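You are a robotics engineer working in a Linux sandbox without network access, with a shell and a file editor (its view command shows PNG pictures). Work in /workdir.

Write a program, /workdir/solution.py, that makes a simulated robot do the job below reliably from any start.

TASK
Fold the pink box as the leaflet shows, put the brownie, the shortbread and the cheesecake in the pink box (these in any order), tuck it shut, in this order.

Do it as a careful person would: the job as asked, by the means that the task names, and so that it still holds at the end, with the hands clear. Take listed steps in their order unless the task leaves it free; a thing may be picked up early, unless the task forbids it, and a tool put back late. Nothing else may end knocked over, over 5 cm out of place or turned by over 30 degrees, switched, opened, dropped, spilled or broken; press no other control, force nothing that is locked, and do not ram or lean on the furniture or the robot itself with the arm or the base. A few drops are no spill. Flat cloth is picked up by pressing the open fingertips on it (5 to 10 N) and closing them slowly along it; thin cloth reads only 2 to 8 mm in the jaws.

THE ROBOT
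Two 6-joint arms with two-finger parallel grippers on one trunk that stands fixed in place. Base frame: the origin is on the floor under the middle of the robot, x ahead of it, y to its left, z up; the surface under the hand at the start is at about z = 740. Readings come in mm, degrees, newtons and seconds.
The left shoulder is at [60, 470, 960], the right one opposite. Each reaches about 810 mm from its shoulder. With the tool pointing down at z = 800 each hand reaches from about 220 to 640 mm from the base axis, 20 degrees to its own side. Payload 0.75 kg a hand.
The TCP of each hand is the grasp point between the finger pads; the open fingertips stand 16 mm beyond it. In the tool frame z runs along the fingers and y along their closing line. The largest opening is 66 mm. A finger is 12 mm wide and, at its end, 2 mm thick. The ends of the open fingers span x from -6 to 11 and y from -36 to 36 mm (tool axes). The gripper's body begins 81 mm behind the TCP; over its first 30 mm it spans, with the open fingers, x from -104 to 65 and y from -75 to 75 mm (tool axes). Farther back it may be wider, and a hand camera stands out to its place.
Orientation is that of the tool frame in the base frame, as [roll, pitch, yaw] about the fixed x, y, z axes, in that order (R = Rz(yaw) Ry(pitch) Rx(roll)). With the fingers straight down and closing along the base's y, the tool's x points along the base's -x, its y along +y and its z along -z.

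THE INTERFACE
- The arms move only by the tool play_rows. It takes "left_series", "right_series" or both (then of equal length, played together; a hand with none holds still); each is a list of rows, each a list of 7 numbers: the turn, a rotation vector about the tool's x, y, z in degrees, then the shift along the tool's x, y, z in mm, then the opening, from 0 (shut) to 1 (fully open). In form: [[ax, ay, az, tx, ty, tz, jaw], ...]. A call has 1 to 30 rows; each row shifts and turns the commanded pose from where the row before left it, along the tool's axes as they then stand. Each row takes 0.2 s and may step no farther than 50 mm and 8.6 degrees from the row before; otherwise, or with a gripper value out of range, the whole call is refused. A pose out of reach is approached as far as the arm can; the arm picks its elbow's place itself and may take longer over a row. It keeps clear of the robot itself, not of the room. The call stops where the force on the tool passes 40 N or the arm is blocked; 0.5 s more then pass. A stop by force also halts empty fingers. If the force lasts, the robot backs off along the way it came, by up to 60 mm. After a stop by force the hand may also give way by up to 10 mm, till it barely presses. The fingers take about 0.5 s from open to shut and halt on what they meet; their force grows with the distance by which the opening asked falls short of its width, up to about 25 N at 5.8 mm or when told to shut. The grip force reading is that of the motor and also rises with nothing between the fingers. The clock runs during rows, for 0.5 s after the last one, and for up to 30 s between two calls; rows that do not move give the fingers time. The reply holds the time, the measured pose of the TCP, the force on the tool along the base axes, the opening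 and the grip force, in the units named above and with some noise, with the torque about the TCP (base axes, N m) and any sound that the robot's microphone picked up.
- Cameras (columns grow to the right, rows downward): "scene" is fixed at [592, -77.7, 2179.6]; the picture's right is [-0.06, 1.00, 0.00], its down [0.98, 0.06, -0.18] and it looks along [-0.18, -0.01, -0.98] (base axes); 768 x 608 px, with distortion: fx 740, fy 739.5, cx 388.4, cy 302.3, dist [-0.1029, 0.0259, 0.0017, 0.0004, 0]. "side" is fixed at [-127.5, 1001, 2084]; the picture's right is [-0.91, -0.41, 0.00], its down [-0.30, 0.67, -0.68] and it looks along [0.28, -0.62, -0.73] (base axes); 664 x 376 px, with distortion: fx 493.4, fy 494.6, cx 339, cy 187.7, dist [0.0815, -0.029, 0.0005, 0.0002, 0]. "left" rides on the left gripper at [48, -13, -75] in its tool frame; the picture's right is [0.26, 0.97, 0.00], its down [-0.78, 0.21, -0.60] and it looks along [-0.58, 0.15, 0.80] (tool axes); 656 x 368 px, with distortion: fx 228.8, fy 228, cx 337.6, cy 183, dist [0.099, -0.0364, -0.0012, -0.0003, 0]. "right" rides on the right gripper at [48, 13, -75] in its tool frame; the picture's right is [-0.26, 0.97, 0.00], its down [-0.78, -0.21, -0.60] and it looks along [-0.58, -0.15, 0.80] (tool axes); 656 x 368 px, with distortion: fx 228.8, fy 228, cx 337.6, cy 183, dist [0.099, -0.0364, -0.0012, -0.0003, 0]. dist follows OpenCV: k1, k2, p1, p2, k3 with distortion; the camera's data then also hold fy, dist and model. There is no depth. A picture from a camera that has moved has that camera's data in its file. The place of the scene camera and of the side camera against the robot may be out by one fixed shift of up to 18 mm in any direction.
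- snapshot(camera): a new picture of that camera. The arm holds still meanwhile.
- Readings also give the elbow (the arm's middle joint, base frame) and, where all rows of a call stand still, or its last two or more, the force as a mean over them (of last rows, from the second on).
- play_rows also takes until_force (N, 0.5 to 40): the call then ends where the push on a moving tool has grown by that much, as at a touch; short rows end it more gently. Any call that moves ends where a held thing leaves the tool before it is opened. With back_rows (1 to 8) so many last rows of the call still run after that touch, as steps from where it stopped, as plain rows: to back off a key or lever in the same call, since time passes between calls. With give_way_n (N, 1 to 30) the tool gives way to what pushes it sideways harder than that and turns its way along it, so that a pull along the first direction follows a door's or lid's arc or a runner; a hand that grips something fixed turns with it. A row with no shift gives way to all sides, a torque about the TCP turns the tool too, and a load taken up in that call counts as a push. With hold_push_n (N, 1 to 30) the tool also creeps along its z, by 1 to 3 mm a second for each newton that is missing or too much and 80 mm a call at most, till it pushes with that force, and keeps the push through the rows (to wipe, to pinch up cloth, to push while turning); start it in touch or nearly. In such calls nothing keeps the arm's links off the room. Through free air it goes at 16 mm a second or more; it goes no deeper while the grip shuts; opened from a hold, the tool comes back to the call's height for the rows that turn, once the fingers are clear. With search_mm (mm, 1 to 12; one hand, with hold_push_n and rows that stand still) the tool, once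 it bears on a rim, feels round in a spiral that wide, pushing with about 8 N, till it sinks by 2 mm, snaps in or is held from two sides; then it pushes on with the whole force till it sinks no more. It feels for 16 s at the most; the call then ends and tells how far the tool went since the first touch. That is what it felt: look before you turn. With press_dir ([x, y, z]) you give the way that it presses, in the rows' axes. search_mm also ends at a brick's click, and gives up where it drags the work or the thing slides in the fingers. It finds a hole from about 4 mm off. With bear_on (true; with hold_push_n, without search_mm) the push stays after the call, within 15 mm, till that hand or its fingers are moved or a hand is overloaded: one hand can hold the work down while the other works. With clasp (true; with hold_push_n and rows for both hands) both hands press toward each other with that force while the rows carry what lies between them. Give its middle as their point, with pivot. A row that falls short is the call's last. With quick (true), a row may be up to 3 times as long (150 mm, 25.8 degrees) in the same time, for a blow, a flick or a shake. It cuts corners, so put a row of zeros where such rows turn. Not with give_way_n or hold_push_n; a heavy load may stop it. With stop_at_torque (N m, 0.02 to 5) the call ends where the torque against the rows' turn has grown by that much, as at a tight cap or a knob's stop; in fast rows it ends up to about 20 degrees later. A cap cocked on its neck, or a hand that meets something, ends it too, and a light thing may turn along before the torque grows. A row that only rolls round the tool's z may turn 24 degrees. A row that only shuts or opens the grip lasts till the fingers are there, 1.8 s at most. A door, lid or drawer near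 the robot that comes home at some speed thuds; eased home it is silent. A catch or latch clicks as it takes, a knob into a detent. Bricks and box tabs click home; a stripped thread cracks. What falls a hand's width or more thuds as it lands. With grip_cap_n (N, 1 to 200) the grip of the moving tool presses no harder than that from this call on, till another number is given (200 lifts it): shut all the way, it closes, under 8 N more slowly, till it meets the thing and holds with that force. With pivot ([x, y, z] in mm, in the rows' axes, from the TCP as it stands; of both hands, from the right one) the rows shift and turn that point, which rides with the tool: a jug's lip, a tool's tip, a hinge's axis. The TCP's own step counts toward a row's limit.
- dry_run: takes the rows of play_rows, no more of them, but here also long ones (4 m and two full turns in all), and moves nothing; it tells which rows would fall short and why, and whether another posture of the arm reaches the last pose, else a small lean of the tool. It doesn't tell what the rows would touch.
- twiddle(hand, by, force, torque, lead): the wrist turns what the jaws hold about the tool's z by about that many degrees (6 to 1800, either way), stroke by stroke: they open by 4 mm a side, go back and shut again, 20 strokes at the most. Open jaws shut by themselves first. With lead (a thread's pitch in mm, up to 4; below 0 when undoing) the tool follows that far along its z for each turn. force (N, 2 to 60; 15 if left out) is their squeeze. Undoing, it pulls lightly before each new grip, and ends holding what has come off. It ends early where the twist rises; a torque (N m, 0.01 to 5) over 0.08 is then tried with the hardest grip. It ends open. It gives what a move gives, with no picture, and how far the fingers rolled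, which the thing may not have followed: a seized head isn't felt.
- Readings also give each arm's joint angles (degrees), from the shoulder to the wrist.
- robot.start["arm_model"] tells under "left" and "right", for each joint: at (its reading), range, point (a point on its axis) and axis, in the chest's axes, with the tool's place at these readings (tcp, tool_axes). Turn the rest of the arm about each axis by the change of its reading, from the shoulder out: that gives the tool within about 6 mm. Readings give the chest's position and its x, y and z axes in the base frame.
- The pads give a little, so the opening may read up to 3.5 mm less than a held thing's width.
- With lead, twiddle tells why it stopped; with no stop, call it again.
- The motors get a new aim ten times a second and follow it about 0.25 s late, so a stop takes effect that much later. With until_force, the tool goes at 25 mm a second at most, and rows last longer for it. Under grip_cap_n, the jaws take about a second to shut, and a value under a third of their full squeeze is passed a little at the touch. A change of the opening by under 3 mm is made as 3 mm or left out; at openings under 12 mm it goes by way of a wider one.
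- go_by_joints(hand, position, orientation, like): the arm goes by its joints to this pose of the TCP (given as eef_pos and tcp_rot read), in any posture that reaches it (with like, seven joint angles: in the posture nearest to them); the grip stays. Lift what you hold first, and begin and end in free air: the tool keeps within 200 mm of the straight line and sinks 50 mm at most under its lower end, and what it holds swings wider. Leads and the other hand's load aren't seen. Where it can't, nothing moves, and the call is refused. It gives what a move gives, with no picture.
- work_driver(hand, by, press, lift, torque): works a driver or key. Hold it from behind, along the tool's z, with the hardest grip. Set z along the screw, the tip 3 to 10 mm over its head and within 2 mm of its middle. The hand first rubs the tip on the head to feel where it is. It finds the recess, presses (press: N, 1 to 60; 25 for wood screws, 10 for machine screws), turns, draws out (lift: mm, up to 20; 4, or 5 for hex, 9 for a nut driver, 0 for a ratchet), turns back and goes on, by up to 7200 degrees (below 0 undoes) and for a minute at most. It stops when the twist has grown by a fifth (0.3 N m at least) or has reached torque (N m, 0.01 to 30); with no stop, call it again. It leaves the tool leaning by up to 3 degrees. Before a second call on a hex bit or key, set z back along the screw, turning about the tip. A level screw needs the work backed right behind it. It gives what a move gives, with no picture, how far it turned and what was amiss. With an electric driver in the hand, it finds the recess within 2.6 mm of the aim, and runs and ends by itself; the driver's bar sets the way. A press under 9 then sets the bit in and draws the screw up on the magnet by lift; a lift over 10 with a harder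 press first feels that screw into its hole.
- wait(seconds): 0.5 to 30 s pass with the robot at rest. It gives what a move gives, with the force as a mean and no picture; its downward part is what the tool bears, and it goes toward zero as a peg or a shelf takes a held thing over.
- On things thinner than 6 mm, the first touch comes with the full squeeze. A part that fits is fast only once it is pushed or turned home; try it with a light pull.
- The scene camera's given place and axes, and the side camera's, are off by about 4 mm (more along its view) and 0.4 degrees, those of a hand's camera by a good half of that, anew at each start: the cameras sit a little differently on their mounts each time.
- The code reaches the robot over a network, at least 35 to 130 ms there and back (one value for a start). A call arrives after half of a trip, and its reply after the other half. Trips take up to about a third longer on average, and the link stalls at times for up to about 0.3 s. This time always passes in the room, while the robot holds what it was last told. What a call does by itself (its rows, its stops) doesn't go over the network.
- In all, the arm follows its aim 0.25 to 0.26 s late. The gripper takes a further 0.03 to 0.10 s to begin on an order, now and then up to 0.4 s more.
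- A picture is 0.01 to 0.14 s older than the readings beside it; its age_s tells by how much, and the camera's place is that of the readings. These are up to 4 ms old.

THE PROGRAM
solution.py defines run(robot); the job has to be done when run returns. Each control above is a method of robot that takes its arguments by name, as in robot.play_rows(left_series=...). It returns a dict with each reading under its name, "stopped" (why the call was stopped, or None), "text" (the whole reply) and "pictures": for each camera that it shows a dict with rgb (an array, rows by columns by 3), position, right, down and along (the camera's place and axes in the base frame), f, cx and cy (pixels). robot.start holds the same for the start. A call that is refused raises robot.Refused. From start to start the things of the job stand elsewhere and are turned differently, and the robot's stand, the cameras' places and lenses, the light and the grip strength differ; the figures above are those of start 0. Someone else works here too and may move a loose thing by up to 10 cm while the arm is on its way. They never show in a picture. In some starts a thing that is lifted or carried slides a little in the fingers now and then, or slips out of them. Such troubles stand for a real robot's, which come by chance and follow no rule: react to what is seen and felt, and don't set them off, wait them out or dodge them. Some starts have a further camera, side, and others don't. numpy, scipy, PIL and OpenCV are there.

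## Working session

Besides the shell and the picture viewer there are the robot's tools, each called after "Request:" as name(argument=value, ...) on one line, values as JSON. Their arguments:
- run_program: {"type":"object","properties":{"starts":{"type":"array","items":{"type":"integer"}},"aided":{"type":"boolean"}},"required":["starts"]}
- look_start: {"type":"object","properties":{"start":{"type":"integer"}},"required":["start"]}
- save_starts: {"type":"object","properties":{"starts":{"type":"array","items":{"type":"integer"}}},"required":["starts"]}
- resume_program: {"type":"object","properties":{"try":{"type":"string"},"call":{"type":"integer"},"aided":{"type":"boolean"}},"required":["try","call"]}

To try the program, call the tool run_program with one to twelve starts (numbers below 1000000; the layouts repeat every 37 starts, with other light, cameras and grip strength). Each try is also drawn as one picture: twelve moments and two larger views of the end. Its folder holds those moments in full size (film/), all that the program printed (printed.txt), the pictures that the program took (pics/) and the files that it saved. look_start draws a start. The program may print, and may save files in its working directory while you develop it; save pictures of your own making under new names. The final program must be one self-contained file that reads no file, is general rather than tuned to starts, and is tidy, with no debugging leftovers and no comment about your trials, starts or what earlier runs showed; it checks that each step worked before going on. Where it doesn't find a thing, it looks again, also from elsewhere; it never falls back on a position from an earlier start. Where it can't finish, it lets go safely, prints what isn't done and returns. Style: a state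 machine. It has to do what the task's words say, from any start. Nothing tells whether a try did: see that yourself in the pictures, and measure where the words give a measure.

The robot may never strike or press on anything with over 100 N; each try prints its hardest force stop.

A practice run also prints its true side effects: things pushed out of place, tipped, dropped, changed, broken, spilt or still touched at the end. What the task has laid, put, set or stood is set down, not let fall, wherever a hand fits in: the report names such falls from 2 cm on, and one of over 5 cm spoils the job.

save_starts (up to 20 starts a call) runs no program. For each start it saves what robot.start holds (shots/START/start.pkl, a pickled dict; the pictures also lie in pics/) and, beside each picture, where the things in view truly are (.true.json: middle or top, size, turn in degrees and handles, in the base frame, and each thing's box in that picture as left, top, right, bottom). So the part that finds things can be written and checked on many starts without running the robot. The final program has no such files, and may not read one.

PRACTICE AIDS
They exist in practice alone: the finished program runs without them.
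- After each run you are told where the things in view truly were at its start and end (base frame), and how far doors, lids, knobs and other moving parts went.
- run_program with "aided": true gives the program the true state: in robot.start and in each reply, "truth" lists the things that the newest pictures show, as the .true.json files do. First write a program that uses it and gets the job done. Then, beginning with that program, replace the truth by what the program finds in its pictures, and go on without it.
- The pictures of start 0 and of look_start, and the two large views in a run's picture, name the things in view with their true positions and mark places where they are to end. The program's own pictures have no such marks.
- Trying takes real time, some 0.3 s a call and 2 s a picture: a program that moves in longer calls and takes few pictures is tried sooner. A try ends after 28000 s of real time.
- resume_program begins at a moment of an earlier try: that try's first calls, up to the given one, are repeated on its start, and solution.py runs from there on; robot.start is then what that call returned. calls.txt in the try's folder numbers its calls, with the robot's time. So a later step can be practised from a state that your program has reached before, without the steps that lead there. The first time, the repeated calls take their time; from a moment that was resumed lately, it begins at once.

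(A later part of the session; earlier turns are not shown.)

```bash
cd /workdir && cat src/g_strokes.py
```

```text
# ------------------------------------------------------------------------------------------------ the strokes
HINGE = np.array([0, CARD / 2])
FIRM = 200                                      # a grip without a cap


def sprung(angle):
    """Where a crease comes to rest after it was held at this angle."""
    return .62 * angle - 4


def slope(angles, name):
    """A panel's angle to the table."""
    return sum(angles[part] for part in (('front', 'rim', 'inner') if name == 'inner' else (name,)))


def chain(*links):
    """The point that lies at the end of these (length, angle) links from a crease."""
    return HINGE + sum(polar(*link) for link in links)


def outer_face(angle):
    return polar(CARD / 2, angle - 90)


class Section:
    """Hand poses in an upright plane across a panel's crease, with the jaws closing in that plane.

    Points and forces are (outward, up) from the foot of the crease. `side` picks the way that the camera faces,
    and the fingers point `lean` degrees that way."""

    def __init__(self, name, along, side, lean=0.):
        panel = PANELS[name]
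        self.origin = panel.pivot * (1, 1, 0) + along * abs(panel.out[[1, 0, 2]])
        self.out, self.side, self.lean = panel.out, side, lean

    def at(self, point, tilt, gap, finger=0., force=(0, 0)):
        """The hand's top leans outward by `tilt`. The fingertip at `point` is `finger` outward of the middle."""
        pose = hand(self.origin + point[0] * self.out + point[1] * Z, heading(-self.out) - 90 * self.side,
                    self.lean, tilt * self.side, -finger * self.side)
        return Point(pose, gap, force[0] * self.out + force[1] * Z)

    def outer(self, point, tilt, gap, force=(0, 0)):
        return self.at(point, tilt, gap, gap / 2, force)

    def inner(self, point, tilt, gap, force=(0, 0)):
        return self.at(point, tilt, gap, -gap / 2, force)


def across_card(angles, name, spot, down, flip, slant):
    """Hand pose with the fingertips on both faces of a panel, at `spot` of the blank and pointing along `down`."""
    z, y = Rz(slant) @ np.r_[down, 0.], flip * Z
    return unfolded(angles)[name] @ frame((*spot, CARD / 2), np.stack([np.cross(y, z), y, z], 1)) @ frame(-4 * X)


def pinch(do, arm, at):
    """Pinches card. `at(lift, gap)` is the hand drawn back by `lift` from the pinch."""
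    do.reach(arm, at(32, 30))
    do.move(arm, [at(0, 30), at(0, 0)], step=10, rest=2, grip=FIRM)
    if do.width(arm, CARD) < .8:
        raise Trouble('the %s hand missed the card' % arm.name)


def let_go(do, arm, at):
    do.move(arm, [at(0, 0), at(0, 28), at(0, 28), at(0, 28), at(45, 28)], step=12)


def on_wall(do, name, along, side, lean):
    """A pinch from above on a standing wall."""
    cut, angle = Section(name, along, side, lean), do.angles[name]
    return lambda lift, gap: cut.at(chain((27 + lift, angle)), 90 - angle, gap)


def pin(do, arm, pose, gap, force):
    do.reach(arm, Point(raised(pose, 12), gap))
    do.move(arm, [raised(pose, 1), Point(pose, gap, -force * Z)], step=4)
    do.bear(arm)


def unpin(do, arm, pose):
    do.move(arm, [pose, raised(pose, 7), raised(pose, 14)], step=7)


def drag(do, spot, looks, lean, to):
    """Slides the blank under the open fingertips."""
    pose = hand((*spot, CARD), looks, lean)
    pin(do, do.right, pose, WIDE, 13)
    do.slide(do.right, to)
    unpin(do, do.right, pose)


def swivel(do, lean):
    """Turns the flat blank square to the table, about the left hand's fingertips."""
    def pivot():
        return hand((0, 0, CARD), -60 - place_of(do.place)[2], lean)

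    pin(do, do.left, pivot(), 0, 11)
    drag(do, (-210, -30), 0, 0, on_table(*do.place[:2, 3], 90))
    unpin(do, do.left, pivot())


def carry(do, arm, name, along, side, lean, to):
    """Slides the box by one of its walls."""
    at = on_wall(do, name, along, side, lean)
    pinch(do, arm, at)
    do.slide(arm, to)
    let_go(do, arm, at)


def prise(do, name, along, side, lean):
    """Lifts a low panel's edge: one finger pins the card behind the crease, the other bears on the cut edge,
    and the hand rocks back over the first."""
    arm, cut, flat = do.right, Section(name, along, side, lean), slope(do.angles, name) < 5
    width = INNER if name == 'inner' else PANELS[name].width
    span, press, top = min(64, width + 16), 20, 44
    level = np.degrees(CARD / span)
    gap = width + (1.5 if flat else -2)         # any narrower, the pinning finger could slide into the crease and jam

    def pinning(tilt, gap, force=(0, 0), lift=0, held=span):
        return cut.at((width - span - 3, CARD + lift), tilt, gap, -held / 2, force)

    do.reach(arm, cut.outer((width + 8, 12), 6, span))
    do.move(arm, [cut.outer((width + 8, 1), 6, span), cut.outer((width + 8, 0), 6, span, (0, -3)),
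                  cut.outer((width - 3, 0), 6, span, (-3, -3)), pinning(level, span, (-3, -6)),
                  pinning(level, span, (-3, -press))], step=4)
    do.bear(arm)
    tilts = [level] * 3 + list(sweep(level, -.75, .25)) if flat else sweep(level, 1, .25)
    do.move(arm, [pinning(tilt, gap, (-6, -press)) for tilt in tilts], grip=12 if flat else 9)
    for tilt in sweep(-12, -top, 8):
        do.bear(arm)
        held = do.width(arm, span - 3) - 1
        do.move(arm, [pinning(tilt, gap, (-6, -press), held=held)], turn=4, rest=12 * flat)
    do.wait(6)
    do.move(arm, [pinning(-top, gap, (0, -6), held=held), pinning(-top, WIDE, (0, -3)), pinning(-top, WIDE, (0, -3)),
                  pinning(-top, WIDE, lift=6), pinning(-top / 2, WIDE, lift=50)], step=12)


def scoop(do, name, along, side, lean, slant, top):
    """Slips a finger under a lifted edge, `slant` steeper than the panel, pinches the panel and bends it to `top`."""
    arm, cut, start = do.right, Section(name, along, side, lean), max(10, slope(do.angles, name))
    entry, span = min(85, start + slant), np.interp(slant, (30, 50), (32, 44))
    lag = 5 if name == 'inner' else np.interp(start, (10, 25), (.3 * slant, 0))      # a short grip leaves it slanted

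    def edge(angle):
        if name != 'inner':
            return chain((PANELS[name].width, angle))
        front = np.interp(angle, (start, top - lag), (0, 6))
        return chain((WALL, front), (RIM, (angle + front) / 2), (INNER, angle)) - (WALL + RIM, 0)

    lip = edge(start) + outer_face(start)
    depth = min(24, (lip[1] - min(2.5, lip[1] / 4)) / sin(entry))
    inside, z = lip - polar(depth, entry) + (-3, .5)

    def under(out, gap, lift=0.):
        return cut.outer((out, z + lift), 90 - entry, gap)

    def holding(angle, gap=0, lift=0):
        return cut.at(edge(angle - lag) - polar(depth, angle) + (0, lift), 90 - angle, gap)

    do.reach(arm, under(lip[0] + 11, span, 12))
    do.move(arm, [under(lip[0] + 11, span), under(lip[0] + 4, span)], step=4)
    do.settle(arm)
    do.move(arm, [under(inside, span)] + [under(inside, gap) for gap in sweep(span, 20, 2)], step=4, grip=FIRM)
    do.move(arm, [Point(between(under(inside, 20).pose, holding(entry).pose, t), max(0, 20 - 26 * t))
                  for t in sweep(.1, 1, .1)], step=10, rest=2)
    if do.width(arm, CARD) < .8:
        raise Trouble('the %s slipped out of the pinch' % name)
    do.move(arm, [holding(angle) for angle in sweep(entry, top, 5)], step=10)
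    do.wait(10)
    rest = sprung(top - lag) + lag - (8 if name == 'inner' else 0)
    do.move(arm, [holding(angle) for angle in sweep(top - 7, rest, 7)]
            + [holding(rest, 26), holding(rest, 26), holding(rest, 26, 45)], step=14)


def flatten(do, name, along, side, lean):
    """Lays a standing wing nearly flat on the lid, so that it springs back no farther than upright."""
    arm, cut, press = do.right, Section(name, along, side, lean), 20
    inside = np.clip(56.5 - PANELS[name].width * cos(do.angles[name]), 38, 52)

    def pinning(tilt, gap, force=press, lift=0):
        return cut.inner((-inside, CARD + lift), -tilt, gap, (0, -force))

    way = [pinning(tilt, min(WIDE, inside * gap))
           for tilt, gap in ((15, 1.3), (26, 1.2), (34, 1.08), (38, .89), (37, .72), (32, .6), (22, .51))]
    do.reach(arm, pinning(3, WIDE, 0, 14))
    do.move(arm, [pinning(3, WIDE, 0, 1), pinning(3, WIDE, press - 5)], step=4, grip=FIRM)
    for part in (way[:1], way[1:3], way[3:5]):
        do.move(arm, part, turn=3, rest=1)
        do.bear(arm)
    do.move(arm, way[5:], turn=2, rest=3)
    do.wait(10)
    do.move(arm, [pinning(tilt, inside * gap, press - 5) for tilt, gap in ((32, .6), (35, .8), (32, 1.1))]
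            + [pinning(20, WIDE, press - 5), pinning(12, WIDE, 0), pinning(12, WIDE, 0, 10), pinning(12, WIDE, 0, 55)],
            step=12)


def turn_ear(do, name, flip, slant, top):
    """Pinches an ear from above and swings it in to `top`."""
    u, v = PANELS[name].out[0], PANELS[PANELS[name].parent].out[1]

    def holding(angle, lift=0, gap=0):
        spot = (u * 137, v * (123 + lift))
        return Point(across_card({**do.angles, name: angle}, name, spot, (0, -v), flip, slant), gap)

    pinch(do, do.right, partial(holding, do.angles[name]))
    do.move(do.right, [holding(angle) for angle in sweep(do.angles[name], top, 6)], step=12)
    do.wait(10)
    do.move(do.right, [holding(angle) for angle in sweep(top - 7, sprung(top), 7)], step=14)
    let_go(do, do.right, partial(holding, sprung(top)))


def steadied(do, stroke, across):
    """Does a stroke with the right hand while the left one holds the base down."""
    pose = hand((22, across, CARD), 180, 24)
    pin(do, do.left, pose, WIDE, 14)
    stroke(do)
    unpin(do, do.left, pose)
    do.move(do.left, [raised(pose, 70)])


def lift_front(do):
    """Lifts the front wall off the table by the standing inner wall."""
    cut = Section('front', 68, -1, 8)
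    start, bend, top, rest = do.angles['front'], do.angles['rim'] + do.angles['inner'], 50, 23

    def holding(front, inner, lift=0, gap=0, force=(0, 0)):
        return cut.at(chain((WALL + RIM, front), (INNER - 22 + lift, inner)), 90 - inner, gap, 0, force)

    pinch(do, do.left, partial(holding, start, start + bend))
    do.move(do.left, [holding(front, np.interp(front, (start, top), (start + bend, 102)), force=polar(3, front + 90))
                      for front in sweep(start, top, 5)], step=10)
    do.wait(4)
    let_go(do, do.left, partial(holding, rest, rest + bend))
    return rest


def on_rim(along, z, force=0, u=105):
    """The shut right hand, with a finger's flank level over the rim of the front wall."""
    return Point(hand((u, along, z), 270, 0, 61), 0, -force * Z)


def bear_on_rim(do, along):
    do.reach(do.right, on_rim(along, 105, u=20))
    do.move(do.right, [on_rim(along, 80, u=90)])
    do.reach(do.right, on_rim(along, 70))
    do.move(do.right, [on_rim(along, 60), on_rim(along, 57, 10)], step=3, rest=3)


def leave_rim(do, along):
    do.move(do.right, [on_rim(along, z) for z in (54, 62, 80)], step=4)


def press_rim(do, along):
    """Presses the rolled front wall down till its tabs click home."""
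    bear_on_rim(do, along)
    for force in (26, 33, 28, 35):
        if not do.latched:
            do.move(do.right, [on_rim(along, 51, force)], step=3, rest=20)
    leave_rim(do, along)


def lock_front(do):
    """Raises the front wall, rolls the inner wall over it and presses the tabs into their slots."""
    left, right, cut = do.left, do.right, Section('front', 68, -1, 10)

    def under(front, force=0):
        return cut.outer(chain((46, front)) + outer_face(front), 38, WIDE, polar(force, front + 90))

    def rolling(bend):
        """One fingertip stays low behind the front wall while the other one takes the inner wall round."""
        rim, low, push = (np.interp(bend, (64, 106, 140), part) for part in ((3, 8, 18), (36, 35, 29), (2, 4, 6)))
        across = (2, low) - chain((WALL, 89), (RIM, 89 + rim), (34, 89 + bend)) - outer_face(89 + bend)
        return cut.outer((2, low), max(0, -heading(across)), norm(across), (-2, -push))

    def closing(gap, force=0):
        return cut.at((-3.1, 30), 0, gap, 0, (0, -force))

    def squeezing(gap, lift=0):
        return Section('front', 66, -1, 24).at((-3.1, 28 + lift), 0, gap)

    base, bent = hand((-39, -30, CARD), -6, 24), do.angles['rim'] + do.angles['inner']
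    pin(do, right, base, 33, 16)
    if do.angles['front'] < 60:
        front = do.angles['front'] if do.angles['front'] > 18 else lift_front(do)
        beside = polar(58, front) + (12, -16)
        beside[1] = max(1, beside[1])
        do.reach(left, cut.outer(beside + (15, 15), 38, WIDE))
        do.move(left, [cut.outer(beside + (6, 0), 38, WIDE), under(front - 8)]
                + [under(angle, 3) for angle in sweep(front - 3, 89, 4)], step=8)
    else:
        do.reach(left, cut.outer((14, 56), 38, WIDE))
        do.move(left, [cut.outer((10, 46), 38, WIDE), under(89, 3)], step=6)
    do.move(left, [cut.outer((2, z), 54, WIDE, (-2, 0)) for z in (45, 36)], step=4, turn=4, rest=2, grip=FIRM)
    do.move(left, [rolling(bend) for bend in sweep(max(55, min(bent, 110) - 10), 146, 5)], step=4, turn=3, rest=3)
    do.wait(5)
    do.move(left, [closing(0, 4)], step=3, rest=6)
    for _ in range(4):
        if do.width(left, 8) > 8.4:
            do.wait(8)
        if do.width(left, 8) > 11:                                # the squeeze dies away as the card gives
            do.move(left, [closing(do.width(left, 8) + 4, 4), closing(0, 4)], rest=6)
    if not 5 < do.width(left, 8) < 12:
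        do.move(left, [closing(WIDE), cut.at((-20, 100), 20, WIDE)], step=8, rest=2)
        raise Trouble('the inner wall did not roll over')
    do.move(left, [closing(18), squeezing(18), squeezing(0)], turn=3, rest=10)
    unpin(do, right, base)
    do.move(right, [raised(base, 95)])
    bear_on_rim(do, -45)
    for _ in range(3):
        if not do.latched:
            do.move(right, [on_rim(-45, 52, 28)], step=3, rest=4)
            for grip in (12, 8, 5, 3):                            # the lighter the pinch, the farther the wall sinks
                do.move(left, [squeezing(0)], rest=15, grip=grip)
            do.move(right, [on_rim(-45, 51, 33)], step=3, rest=8)
    do.move(left, [squeezing(WIDE)], rest=3)
    if not do.latched:
        do.wait(6)
    do.move(left, [squeezing(WIDE, 60)], step=12)
    leave_rim(do, -45)


def lid_point(back, lid, along=LID):
    """A point of the lid's outer face, in a section across the back wall's crease."""
    return chain((WALL, back), (along, back + lid)) + outer_face(back + lid)


def lift_lid(do):
    """Lifts the flat lid by a wing, so that a finger can get under it."""
    def holding(back, lift=0, gap=0, force=0):
        pose = across_card({**do.angles, 'back': back, 'lid': 0}, 'near wing', (-250, 108 + lift), (0, -1), -1, 22)
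        return Point(pose, gap, force * np.array([sin(back) - 2 * cos(back), 0, 2 * sin(back) + cos(back)]))

    pinch(do, do.right, partial(holding, do.angles['back'] + .8 * do.angles['lid']))
    do.move(do.right, [holding(back, force=1) for back in sweep(do.angles['back'], 45, 3)], step=14)
    do.wait(8)
    do.move(do.right, [holding(back) for back in sweep(45, 14, 4)], step=14)
    let_go(do, do.right, partial(holding, 14))


def raise_back(do):
    """Pushes the lid and the back wall up from below, a little past upright."""
    cut, start = Section('back', 0, 1, -8), do.angles['back'] + .8 * do.angles['lid']

    def under(back, away=(0, 0)):
        out, up = lid_point(back, 0) - polar(20, max(45, back))
        return cut.outer(np.add((out, max(4, up)), away), 45, WIDE)

    do.reach(do.right, under(start, (46, 8)))
    do.move(do.right, [under(start, (40, 0)), under(start)], step=10)
    do.move(do.right, [under(back) for back in sweep(start, 96, 3)], step=14)
    do.wait(10)
    do.move(do.right, [under(back) for back in sweep(92, 36, 4)] + [under(36, (50, -15))], step=14)


def front_stick(point, force=(0, 0), tilt=45):
    """The shut left hand, reaching in over the front wall."""
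    return Section('front', 0, -1, 10).at(point, tilt, 0, 2, force)


def brace_front(do):
    do.reach(do.left, front_stick((12, 30)))
    do.move(do.left, [front_stick((3.4, 28))], step=4)


def unbrace_front(do):
    do.move(do.left, [front_stick((14, 32)), front_stick((68, 70))], step=10)


def bend_lid(do):
    """Brings the lid nearly down once, so that it stays bent over."""
    cut, start = Section('back', 0, 1, -8), do.angles['back'] + .8 * do.angles['lid']

    def behind(back, lid, away=(0, 0)):
        tilt = np.interp(lid, (40, 80), (46, 40))
        return cut.at(lid_point(back, lid) - polar(25, max(116 - tilt, back + lid)) + away, tilt, 0, -2)

    brace_front(do)
    do.reach(do.right, behind(start, 0, (40, 0)))
    do.move(do.right, [behind(back, 0) for back in sweep(start - 2, 88, 3)], step=12)
    do.move(do.right, [behind(88, lid) for lid in sweep(0, 60, 2)], step=10)
    unbrace_front(do)
    do.move(do.right, [behind(88, lid) for lid in sweep(60, 82, 2)], step=10)
    do.wait(10)
    do.move(do.right, [behind(88, lid) for lid in sweep(80, 0, 3)] + [behind(88, 0, (35, 10))], step=12)


def tuck(do):
    """The right hand sits astride the back corner and brings the lid down; the left one folds the flap inside."""
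    left, right, cut = do.left, do.right, Section('back', 0, 1, -8)
    flap, top = do.angles['flap'], 112

    def astride(lid, away=(0, 0)):
        low, along = np.array([CARD / 2, 43.]), polar(1, 90 + lid)
        to_hinge = low - lid_point(90, lid, 0)
        high = (to_hinge @ along + np.sqrt((to_hinge @ along) ** 2 - to_hinge @ to_hinge + WIDE ** 2)) * along
        push = (-2 * (lid > 58), 0)
        return cut.outer(low + away, min(50, 180 - heading(high - to_hinge)), WIDE, push)

    def on_flap(lid, bend, away=(0, 0)):
        out, up = chain((WALL, 90), (LID, 90 + lid), (33, 90 + lid + bend)) + outer_face(90 + lid + bend)
        return front_stick(np.add((-out - 2 * 96.6, up), away), (-.05 * (bend - flap) * (not any(away)), 0))

    def lower(lids, step):
        do.move(right, [astride(lid) for lid in lids], step=step)
        do.settle(right)

    brace_front(do)
    do.reach(right, astride(0, (85, 0)))
    do.move(right, [astride(0, (30, 0))], step=8)
    lower([0, *sweep(44, 58, 2)], 6)
    unbrace_front(do)
    lower(sweep(58, 71, 1), 6)
    do.move(left, [on_flap(71, flap, (45, 15))], step=20)
    do.move(left, [on_flap(71, flap, (10, 8))], step=10, rest=2)
    do.settle(left)
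    do.move(left, [on_flap(71, bend) for bend in sweep(flap, top, 5)], step=4, rest=2)
    lids = sweep(72, 78, 1)
    do.together({left: [on_flap(lid, top) for lid in lids], right: [astride(lid) for lid in lids]}, step=10)
    lower([78], 6)
    lower(sweep(79, 83, 1), 6)
    do.move(left, [on_flap(78, top, away) for away in ((6, 2), (28, 14), (60, 50))], step=5)
    do.move(right, [astride(83, away)._replace(force=(0, 0, 0)) for away in ((10, 15), (40, 70))], step=8)


def press_lid(do):
    """Presses the lid down level with the rim."""
    def at(z):
        return front_stick((-25, z), tilt=20)

    do.reach(do.left, at(90))
    do.move(do.left, [at(70), at(51)], step=4, rest=10)
    do.move(do.left, [at(60), at(95)], step=6)


def cake_grasps(name):
    """Ways to take a cake, as (awkwardness, hand pose in the cake's frame, opening), the plainest first."""
    length, width, _ = CAKES[name]
    choices = product(range(0, 360, 90 if length == width else 180), (0, 8, -8),
                      (0, 15, 30, 40, 46, -15, -30, -38), (0, 10, -10))
    for awkwardness, turn, skew, lean, along in sorted(
            (max(lean, -1.3 * lean) + 2 * abs(skew) + 1.5 * abs(along), turn, skew, lean, along)
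            for turn, skew, lean, along in choices):
        tip = Rz(turn) @ (along * X + 10 * sin(lean) * Rz(skew) @ X) + 3.5 * Z
        yield awkwardness, hand(tip, turn + skew, lean), WIDE if skew else min(WIDE, width + 16)


def hover(do, arm, name, point):
    do.reach(arm, point)
    if not do.sees(arm, name):
        raise Trouble('the %s is no longer there' % name)


def move_cake(do, arm, name, grasp, gap, to):
    """Takes a cake in a light grip, carries it low and sets it down at `to`."""
    width, goal = CAKES[name][1], inv(do.place) @ to @ grasp
    hover(do, arm, name, Point(raised(grasp, 34), gap))
    do.move(arm, [grasp], step=8, rest=1)
    do.move(arm, [Point(grasp, width + 7)] * 7 + [Point(grasp, 0)], rest=12, grip=3)
    try:
        do.convey(arm, grasp, goal)
        held = do.width(arm, width) > width - 13
        if held:
            do.move(arm, [raised(goal, 8), raised(goal, .5)], step=6, rest=2)
    except Trouble:
        do.convey(arm, inv(do.place) @ arm.goal, grasp)
        do.move(arm, [grasp, Point(grasp, gap), raised(grasp, 60)], step=8)
        raise
    if not held:
        raise Trouble('the %s slipped out of the fingers' % name)
    do.move(arm, [Point(raised(goal, .5), width + 8)], rest=3)
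    do.move(arm, [raised(goal, 25), raised(goal, 75)], step=14)


def cake_hooks(name, outward):
    """Poses of the shut hand (cake's frame) just behind a cake, as seen along the heading `outward`, and last,
    for where the arm does not reach that far, lightly on its top."""
    own, height = shell(cake_block(name), 4), CAKES[name][2]
    for deep, lean, swerve, aside in product((11, 7), (30, 40, 50), (0, 15, -15), (0, 10, -10, 20, -20, 28, -28)):
        looks = outward + swerve
        poses = [hand(Rz(looks) @ (ahead, aside, height - deep), looks, lean) for ahead in range(75, -10, -3)]
        yield from [pose for pose, nearer in zip(poses, poses[1:]) if off_hand(own, nearer, 0) < 3.5][:1]
    for ahead, lean in product((0, -10), (40, 45)):
        yield hand(Rz(outward) @ (ahead, 0, height - 1), outward, lean)


def draw_cake(do, arm, name, hook, to):
    """Draws a cake that lies too far off for a sure grip over the table, toward `to`."""
    shift = (inv(do.place) @ to)[:3, 3]
    hover(do, arm, name, Point(raised(frame(.5 * shift) @ hook, 30), WIDE))
    do.reach(arm, Point(raised(hook, 22), 0))
    do.move(arm, [hook], step=5, rest=1)
    do.settle(arm, within=2)
    do.move(arm, [Point(frame(share * shift) @ hook, 0, -4 * Z) for share in (0, 1.2)], step=3)
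    do.move(arm, [raised(frame(shift) @ hook, 25)], step=5)
```

```bash
cd /workdir && cat src/h_job.py && cat src/f_motion.py
```

```text
# ------------------------------------------------------------------------------------------------ the job
# Where the arms work best on each part: the middle of the base (x, y), and where and how the hand meets the crease.
Fold = namedtuple('Fold', 'station along side goal top')
FOLDS = {'far side': Fold((325, -200), -55, 1, 79, 140), 'near side': Fold((460, -200), -55, -1, 79, 140),
         'inner': Fold((362, -290), 0, -1, 60, 140), 'far wing': Fold((345, -20), -245, 1, 87, 138),
         'flap': Fold((365, -25), 0, 1, 53, 110), 'near wing': Fold((460, -30), -240, -1, 87, 138)}
TURN_STATION, EAR_STATION, LOCK_STATION = (395, -85), (380, -225), (385, -90)
LID_STATION, FILL_STATION = (400, -15), (370, 20)
SIDES = 'far side', 'near side'
KEEP_CLEAR = 190                                # cakes must lie beyond this y while the box is folded
SHELF = {'cheesecake': (33, -39), 'shortbread': (33, 39), 'brownie': (-30, 8)}         # their places in the box
ENOUGH, AMPLE = 5, 16                           # margins of a rehearsal


class Job:
    """The state machine. A state's method returns True when its step is seen to be done; otherwise it has made one
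    stroke toward that and is entered again."""

    def __init__(self, robot):
        self.rig, self.room = Rig(robot), Room()
        self.left, self.right = self.rig.arms
        self.eyes = Eyes(self.rig, self.room)
        self.visits, self.strokes, self.locked = Counter(), Counter(), False
        ears = ['far back ear', 'near back ear', 'near front ear', 'far front ear']
        self.states = {
            'survey the table': self.eyes.survey,
            'calibrate the arms': self.eyes.calibrate,
            'set the cakes aside': self.set_cakes_aside,
            'lay the blank straight': self.lay_straight,
            **{'raise the ' + name: partial(self.raise_panel, name) for name in SIDES},
            **{'turn in the ' + name: partial(self.turn_in, name) for name in ears},
            'raise the inner wall': partial(self.raise_panel, 'inner'),
            'lock the front wall': self.lock,
            **{'raise the ' + name: partial(self.raise_panel, name) for name in ('far wing', 'flap', 'near wing')},
            **{'square the ' + name: partial(self.square, name) for name in ears[1::-1]},
            'raise the back wall': self.raise_back,
            **{'put in the ' + name: partial(self.put_in, name) for name in CAKES},
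            'tuck the box shut': self.shut}
        self.state = next(iter(self.states))

    def run(self):
        names = list(self.states)
        while self.state and self.visits[self.state] < 24:
            self.visits[self.state] += 1
            try:
                if self.states[self.state]():
                    print('Done:', self.state)
                    self.state = dict(zip(names, names[1:])).get(self.state)
            except (Trouble, self.rig.robot.Refused) as trouble:
                print('Trouble (%s): %s' % (self.state, trouble))
                self.recover()
        self.recover(park=True)
        if self.state:
            print('Not done:', ', '.join(names[names.index(self.state):]))

    def recover(self, park=False):
        """Each hand lets go and draws back into free air."""
        for arm in self.rig.arms:
            try:
                if clearance(self.room, obstacles(self.rig, self.room, arm), arm.pose, arm.width) < 30:
                    gap, back = min(WIDE, arm.width + 22) if arm.width > .8 else 0, arm.pose @ frame(-45 * Z)
                    self.rig.move({arm: [Point(arm.pose, gap)]}, step=8, rest=3, grip=FIRM)
                    self.rig.move({arm: [back, raised(back, 25)]}, step=10, rest=2)
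                    arm.resume()
                if park:
                    self.eyes.park(arm)
            except (Trouble, self.rig.robot.Refused) as trouble:
                print('Trouble in drawing back: %s' % trouble)

    def look(self, arm, name, along=0.):
        self.eyes.look(arm, name, along)
        if self.locked and self.room.angles['front'] < 75:
            self.state = 'lock the front wall'
            raise Trouble('the front wall has come open')

    # -------------------------------------------------------------------------------------------- choosing strokes
    def rehearse(self, stroke, place, cake=None):
        rehearsal = Rehearsal(self.rig, self.room, place, cake)
        stroke(rehearsal)
        return rehearsal

    def choose(self, strokes, place):
        """The first of these strokes that has ample room with the box at `place`, or else the one with most."""
        best = (-np.inf, None)
        for stroke in strokes:
            best = max(best, (self.rehearse(stroke, place).margin, stroke), key=lambda choice: choice[0])
            if best[0] >= AMPLE:
                break
        return best

    def off_leaflet(self, place):
        return self.room.off_leaflet(apply(place, card_points(self.room.angles)))

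    def perform(self, stroke, place, cake=None):
        first = self.rehearse(stroke, place, cake).arms[0]
        self.eyes.park(self.rig.other(first))
        stroke(Performance(self.rig, self.room, place))

    def walls(self):
        return [name for name in SIDES if self.room.angles[name] > 60]

    def stationed(self, strokes, station):
        """The stroke to make if the box stands well for it; otherwise the box is moved and None is returned.
        The box can be turned only by a wall."""
        margin, stroke = self.choose(strokes, self.room.box)
        margin = min(margin, self.off_leaflet(self.room.box) + 4)
        turn = 90 if self.walls() else place_of(self.room.box)[2]
        astray = place_of(self.room.box) - (*station, turn)
        if margin >= ENOUGH and norm(astray[:2]) < (45 if margin >= AMPLE else 35) and abs(wrap(astray[2])) < 9:
            return stroke
        best = (-np.inf, None)
        for shift in sorted(product(range(-72, 73, 12), repeat=2), key=norm):
            place = on_table(*np.add(station, shift), turn)
            if AMPLE - norm(shift) / 8 > best[0]:
                room = min(AMPLE, self.choose(strokes, place)[0], self.off_leaflet(place))
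                best = max(best, (room - norm(shift) / 8, place), key=lambda choice: choice[0])
        astray = place_of(inv(best[1]) @ self.room.box)
        if abs(astray[2]) < 8 and norm(astray[:2]) < (25 if margin >= ENOUGH else 7) and margin > -3:
            return stroke
        self.move_box(best[1])
        return None

    def move_box(self, to):
        flat = self.room.angles['back'] < 15
        ways = [partial(carry, arm=arm, name=name, along=along, side=FOLDS[name].side * arm.side, lean=lean, to=to)
                for arm in self.rig.arms[::-1 if flat else 1] for name in self.walls()[::-1]
                for lean in (0, 12, 25) for along in ((-40, -65, 0) if flat else (30,))]
        if flat and (not ways or norm((to - self.room.box)[:3, 3]) > 30):
            shifted = frame(to[:3, 3], self.room.box[:3, :3])
            ways += [partial(drag, spot=spot, looks=looks, lean=lean, to=shifted)
                     for lean, looks in ((0, -90), (20, -30), (35, -45)) for spot in ((-50, -15), (-50, 25))]
        margin, stroke = self.choose(ways, self.room.box)
        if margin < -3:
            raise Trouble('the box cannot be moved')
        self.perform(stroke, self.room.box)

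    def work(self, strokes, station, expect):
        """Makes one of the strokes, or first moves the box. `expect` holds the angles that it should leave."""
        stroke = self.stationed(strokes, station)
        if stroke:
            self.strokes[self.state] += 1
            try:
                self.perform(stroke, self.room.box)
            finally:
                self.room.expected = expect

    def reached(self, angle, goal, usual):
        """A crease that stays short of its goal after the usual number of strokes is let off a little."""
        return angle >= goal - 2 * max(0, self.strokes[self.state] + 1 - usual)

    # -------------------------------------------------------------------------------------------- folding
    def lay_straight(self):
        self.look(self.right, 'base')
        if self.reached(-abs(wrap(place_of(self.room.box)[2] - 90)), -6, 2):
            return True
        self.work([partial(swivel, lean=lean) for lean in (32, 20)], TURN_STATION, {})

    def raise_panel(self, name):
        fold = FOLDS[name]
        self.look(self.right, name, fold.along)
        angle = self.room.angles[name] + (self.room.angles['rim'] if name == 'inner' else 0)
        if angle > 45 and self.reached(angle, fold.goal, 7 if 'wing' in name else 4):
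            return True
        where, made = dict(name=name, along=fold.along, side=fold.side), self.strokes[self.state]
        if angle < (20 if made < 3 else 27 if made % 2 else 11):          # a stubborn edge gets both strokes by turns
            strokes, expect = [partial(prise, **where)], {name: 22}
        elif 'wing' in name and angle > 55:
            strokes, expect = [partial(flatten, **where)], {name: 90}
        else:
            strokes = [partial(scoop, slant=slant, top=fold.top, **where) for slant in (32, 43, 55)]
            expect = {'inner': 60, 'rim': 4} if name == 'inner' else {name: sprung(fold.top) - 2}
        self.work([partial(stroke, lean=lean) for stroke in strokes for lean in (0, 8, 16)], fold.station, expect)

    @staticmethod
    def ear_strokes(name, top):
        return [partial(turn_ear, name=name, flip=flip, slant=slant, top=top)
                for slant in (0, 8, -8, 16, -16) for flip in (1, -1)]

    def turn_in(self, name):
        self.look(self.right, name)
        if self.reached(self.room.angles[name], 72, 2):
            return True
        self.work(self.ear_strokes(name, 143), EAR_STATION, {name: 80})

    def square(self, name):
        """The back wall closes over the back ears only if they stand square."""
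        self.look(self.right, name)
        if self.reached(self.room.angles[name], 86.5, 2):
            return True
        self.work([partial(steadied, stroke=stroke, across=-42 if 'near' in name else 42)
                   for stroke in self.ear_strokes(name, 154)], LID_STATION, {name: 90})

    def lock(self):
        self.locked = False
        self.look(self.left if self.room.box[1, 3] > LOCK_STATION[1] - 50 else self.right, 'front')
        strokes = self.strokes[self.state]
        if self.room.angles['front'] < 75:
            self.rig.clicks = 0
            self.work([lock_front], LOCK_STATION, {**ROLLED, 'near side': 88, 'far side': 88})
        elif self.rig.clicks < 2 and strokes < 7:
            self.work([partial(press_rim, along=(0, 45, -45)[strokes % 3])], LOCK_STATION, {})
        else:
            self.locked = True
        return self.locked

    def raise_back(self):
        self.look(self.right, 'lid')
        back, lid = self.room.angles['back'], self.room.angles['lid']
        if back + lid > 24:
            return True
        if lid_point(back, lid)[1] < 11:
            stroke, expect = lift_lid, {'back': 8, 'lid': -2}
        else:
            stroke, expect = raise_back, {'back': 35, 'lid': -1}
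        self.work([partial(steadied, stroke=stroke, across=0)], LID_STATION, expect)

    # -------------------------------------------------------------------------------------------- the cakes
    def cake_strokes(self, name, arm, places, most=np.inf):
        """Yields (awkwardness, stroke) for each way to take a cake to the first of `places(grasp)` that has room."""
        cake = self.room.cakes[name]
        for awkwardness, grasp, gap in cake_grasps(name):
            if awkwardness > most:
                return
            stroke = partial(move_cake, arm=arm, name=name, grasp=grasp, gap=gap)
            if arm.room(cake @ grasp) > 1 and self.rehearse(partial(stroke, to=cake), cake, name).margin > 4:
                for to in places:
                    if self.rehearse(partial(stroke, to=to), cake, name).margin > 4:
                        yield awkwardness, partial(stroke, to=to)
                        break

    def handy(self, name):
        return any(self.cake_strokes(name, self.left, [self.room.cakes[name]], most=15))

    def set_aside(self, name):
        """The stroke that takes a cake to free table near the left arm, or at least nearer, and its awkwardness."""
        cake, others = self.room.cakes[name], np.vstack([self.room.cake_points(but=name), self.eyes.blank_points()])
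        for rank, (arm, ys) in enumerate(((self.left, range(KEEP_CLEAR + 20, 400, 20)), (self.right, range(-60, 60, 20)))):
            outward = heading(cake[:3, 3] - arm.shoulder)
            spots = [np.array([x, y, TABLE]) for x, y in product(range(340, 560, 20), ys)]
            spots = [spot for spot in spots if norm((others - spot)[:, :2], axis=1).min() > 72]
            near = cake[:3, 3] if arm is self.left else self.left.shoulder
            spots.sort(key=lambda spot: norm(spot - near) + 1500 * self.eyes.cluttered(spot))
            places = [frame(spot, Rz(heading(spot - arm.shoulder) - outward) @ cake[:3, :3]) for spot in spots[:25]]
            for awkwardness, stroke in self.cake_strokes(name, arm, places):
                return awkwardness + 200 * rank, stroke
            nearer = frame(Rz(outward) @ (-60, 0, 0)) @ cake
            for hook in cake_hooks(name, outward - place_of(cake)[2]):
                stroke = partial(draw_cake, arm=arm, name=name, hook=hook, to=nearer)
                if norm(cake[:3, 3] - arm.shoulder) > 600 and self.rehearse(stroke, cake, name).margin > 4:
                    return 100 + 200 * rank, stroke
        return np.inf, None

    def make_cake_stroke(self, name, stroke):
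        if stroke is None:
            raise Trouble('the %s cannot be taken' % name)
        self.perform(stroke, self.room.cakes[name], name)
        self.room.cakes[name] = stroke.keywords['to']

    def set_cakes_aside(self):
        todo = [name for name, cake in self.room.cakes.items() if cake[1, 3] < KEEP_CLEAR or not self.handy(name)]
        if not todo:
            return True
        name = min(todo, key=lambda name: self.set_aside(name)[0])
        self.eyes.look_at_cake(name)
        self.make_cake_stroke(name, self.set_aside(name)[1])
        self.eyes.look_at_cake(name, close=False)

    def inside(self, name):
        return abs(apply(inv(self.room.box) @ self.room.cakes[name], shell(cake_block(name), 100))[:, :2]).max() < 82

    def put_in(self, name):
        self.look(self.left, 'base')
        if not self.stationed([partial(brace_front)], FILL_STATION):
            return False
        self.eyes.look_at_cake(name, close=not self.inside(name))
        if self.inside(name):
            return True
        places = [self.room.box @ frame((*SHELF[name], CARD), Rz(turn))
                  for turn in (range(0, 360, 90) if name == 'brownie' else (90, 270))]
        stroke = next(self.cake_strokes(name, self.left, places, most=30), None) or self.set_aside(name)
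        self.make_cake_stroke(name, stroke[1])

    # -------------------------------------------------------------------------------------------- closing
    def shut(self):
        self.look(self.left, 'flap')
        angles = self.room.angles
        down = angles['back'] + angles['lid']
        if down > 177 or (down > 172 and self.strokes[self.state] > 3):
            return True
        if down > 166:
            self.work([press_lid], FILL_STATION, {'back': 89, 'lid': 91, 'flap': 87})
        elif down > 80:
            self.work([tuck], np.add(FILL_STATION, (0, 25)), {'back': 87, 'lid': 86, 'flap': 90})
        else:
            self.work([bend_lid], FILL_STATION, {'back': 53, 'lid': 47})


def run(robot):
    Job(robot).run()


# ------------------------------------------------------------------------------------------------ doing a stroke
# A stroke is a function that moves the hands through `do`, in the frame of the thing worked on. It is first
# given a Rehearsal, which only checks reach and clearance, and then a Performance.
class Rehearsal:
    """Finds how much room a stroke leaves, in mm or the like, with its thing at `place`."""

    def __init__(self, rig, room, place, cake=None):
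        self.left, self.right = rig.arms
        self.room, self.angles, self.place, self.other = room, room.angles, place, rig.other
        self.things = np.vstack([room.cake_points(but=cake), room.standing_card()]) if cake else room.cake_points()
        self.margin, self.arms, self.last, self.latched = np.inf, [], {}, False

    def move(self, arm, way, **_):
        if arm not in self.arms:
            self.arms.append(arm)
        for point in map(as_point, way):
            gap = self.last[arm].gap if point.gap is None else point.gap
            self.last[arm] = Point(point.pose, gap)
            pose = self.place @ point.pose
            self.margin = min(self.margin, 3 * arm.room(pose))
            if self.margin > -20:
                points = hand_points(pose, gap)
                low = points[points[:, 2] < TABLE + 4, 0]
                self.margin = min(self.margin, self.room.off_fixtures(points), off_hand(self.things, pose, gap) + 6,
                                  low.min(initial=np.inf) - self.room.table_from + 15,
                                  3 * (points[:len(BODY_POINTS), 2].min() - TABLE) + 10)
            if self.other(arm) in self.last:
                other = self.last[self.other(arm)]
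                self.margin = min(self.margin, off_hand(hand_points(other.pose, other.gap), point.pose, gap))

    def together(self, ways, **_):
        for arm, way in ways.items():
            self.move(arm, way)

    def reach(self, arm, point):
        self.move(arm, [point])

    def convey(self, arm, start, end):
        self.move(arm, [raised(start, 30), raised(end, 30)])

    def slide(self, arm, to):
        self.place = to
        self.move(arm, [self.last[arm]])

    def wait(self, seconds):
        pass

    def settle(self, arm, within=1.):
        pass

    def bear(self, arm):
        pass

    def width(self, arm, expected):
        return expected

    def sees(self, arm, name):
        return True


class Performance:
    """Carries a stroke out on the thing at `place`."""

    def __init__(self, rig, room, place):
        self.rig, self.room, self.angles, self.place = rig, room, room.angles, place
        self.left, self.right = rig.arms
        self.wait, self.settle, self.bear = rig.wait, rig.settle, rig.bear

    @property
    def latched(self):
        return self.rig.clicks >= 2

    def placed(self, point):
        pose, gap, force = as_point(point)
        return Point(self.place @ pose, gap, self.place[:3, :3] @ force)

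    def move(self, arm, way, **options):
        self.together({arm: way}, **options)

    def together(self, ways, **options):
        self.rig.move({arm: [self.placed(point) for point in way] for arm, way in ways.items()}, **options)

    def reach(self, arm, point):
        """Goes through free air to the point, and takes up what the soft joints miss it by."""
        travel(self.rig, self.room, arm, self.placed(point))
        arm.gain = 1.
        self.rig.settle(arm)
        self.rig.settle(arm, within=3)

    def convey(self, arm, start, end):
        """Takes a held cake from above `start` to above `end`, no higher than what it passes asks for."""
        start, end = self.place @ start, self.place @ end
        cakes = [pose[:2, 3] for pose in self.room.cakes.values() if not np.allclose(pose, self.place)]
        walls, way = self.room.standing_card()[:, :2], []
        for pose in [start] + arm.swing(start, end, 3):
            over_cake = np.interp(norm(np.reshape(cakes, (-1, 2)) - pose[:2, 3], axis=1).min(initial=999),
                                  (95, 125), (33, 12))
            over_wall = np.interp(norm(walls - pose[:2, 3], axis=1).min(initial=999), (60, 100), (70, 0))
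            way.append(raised(pose, min(start[2, 3], end[2, 3]) + max(over_cake, over_wall) - pose[2, 3]))
        self.rig.move({arm: way + [raised(end, 28)]}, step=20, turn=5, rest=1)
        self.rig.settle(arm, within=2)

    def slide(self, arm, to):
        """Slides the box, which the hand has hold of, over the table."""
        grip, hold, press = inv(self.place) @ arm.goal, inv(arm.pose) @ self.place, arm.aim.point.force
        aim = self.place
        for _ in range(3):
            last, aim = aim, to @ inv(self.place) @ aim
            pull = .4 * norm(press) * unit(((aim - last) @ grip)[:3, 3])
            shares = sweep(0, 1, 10 / (1 + abs(place_of(inv(last) @ aim)[2])))[1:]
            way = [Point(between(last, aim, t) @ grip, None, press + pull) for t in shares]
            self.rig.move({arm: way}, step=14, turn=2.5, rest=1)
            self.room.box = self.place = on_table(*place_of(arm.pose @ hold))
            miss = place_of(inv(self.place) @ to)
            if norm(miss[:2]) < 5 and abs(miss[2]) < 1.5:
                break
        self.rig.move({arm: [Point(self.place @ grip, None, press)]}, step=8)

    def width(self, arm, expected):
        return arm.width

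    def sees(self, arm, name):
        """Whether the hand's camera shows the cake still in its place. If it was missed there before and then found
        again from above, this view is a poor one and does not count."""
        spot = self.place[:2, 3]
        found = find_cake(self.rig.view(arm), name, spot, (16, 16), self.place[2, 3], least=.6)
        there = (found is not None and norm(found[:2, 3] - spot) < 6) or norm(self.room.missed_at - spot) < 5
        self.room.missed_at = np.zeros(2) if there else spot
        return there


def obstacles(rig, room, arm):
    other = rig.other(arm)
    return np.vstack([room.standing_card(), room.cake_points(), hand_points(other.goal, other.width)])


def clearance(room, things, pose, gap):
    points = hand_points(pose, gap)
    return min(off_hand(things, pose, gap), room.off_fixtures(points), points[:, 2].min() - TABLE)


def travel(rig, room, arm, point, rest=1):
    """Takes the empty hand to a point by the lowest way that keeps it clear of everything."""
    things, (start, start_gap, _), (end, gap, _) = obstacles(rig, room, arm), arm.aim.point, point

    def away(pose, height, back):
        """Straight ways out of a pose: back along the fingers, then up."""
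        way = [pose @ frame(-back * Z)]
        way.append(raised(way[0], max(0, TABLE + height - way[0][2, 3])))
        while arm.room(way[1]) < 1 and norm(way[1][:3, 3] - arm.shoulder) > 350:
            way[1] = frame(10 * unit(arm.shoulder - way[1][:3, 3])) @ way[1]
        return way

    def worst(corners, gaps):
        """Least clearance along a way; near its ends only what they have themselves is asked for."""
        least = np.inf
        for A, B, opening in zip(corners, corners[1:], gaps):
            for t in sweep(0, 1, 20 / (norm((B - A)[:3, 3]) + 20))[1:]:
                pose = between(A, B, t)
                near = min(own + .4 * norm((pose - T)[:3, 3]) for T, own in ends)
                least = min(least, 3 * arm.room(pose), clearance(room, things, pose, opening) + max(0, 25 - near))
        return least

    ends = [(start, clearance(room, things, start, start_gap)), (end, clearance(room, things, end, gap))]
    ways = []
    for height, back in product((0, 60, 110, 170, 250, 330), (0, 45)):
        out, into = away(start, height, back), away(end, height, back)[::-1]
        if arm.ik(out[1]) is not None and arm.ik(into[0]) is not None:
            way = out + arm.swing(out[1], into[0]) + [into[1], end]
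            gaps = [start_gap] * 2 + [gap] * (len(way) - 2)
            ways.append((worst([start] + way, gaps), way, gaps))
            if ways[-1][0] > min(22, 3 * arm.room(start) - 1, 3 * arm.room(end) - 1):
                break
    if not ways or max(way[0] for way in ways) < -3:
        raise Trouble('the %s hand has no free way' % arm.name)
    _, way, gaps = max(ways, key=lambda way: way[0])
    points = [Point(pose, opening) for pose, opening, before in zip(way, gaps, [start] + way)
              if not np.allclose(pose, before)]
    slow = [Point(between(points[-2].pose if len(points) > 1 else start, end, t), gap) for t in (.5, .8)]
    rig.move({arm: points[:-1] + slow + [point]}, rest=rest)
```

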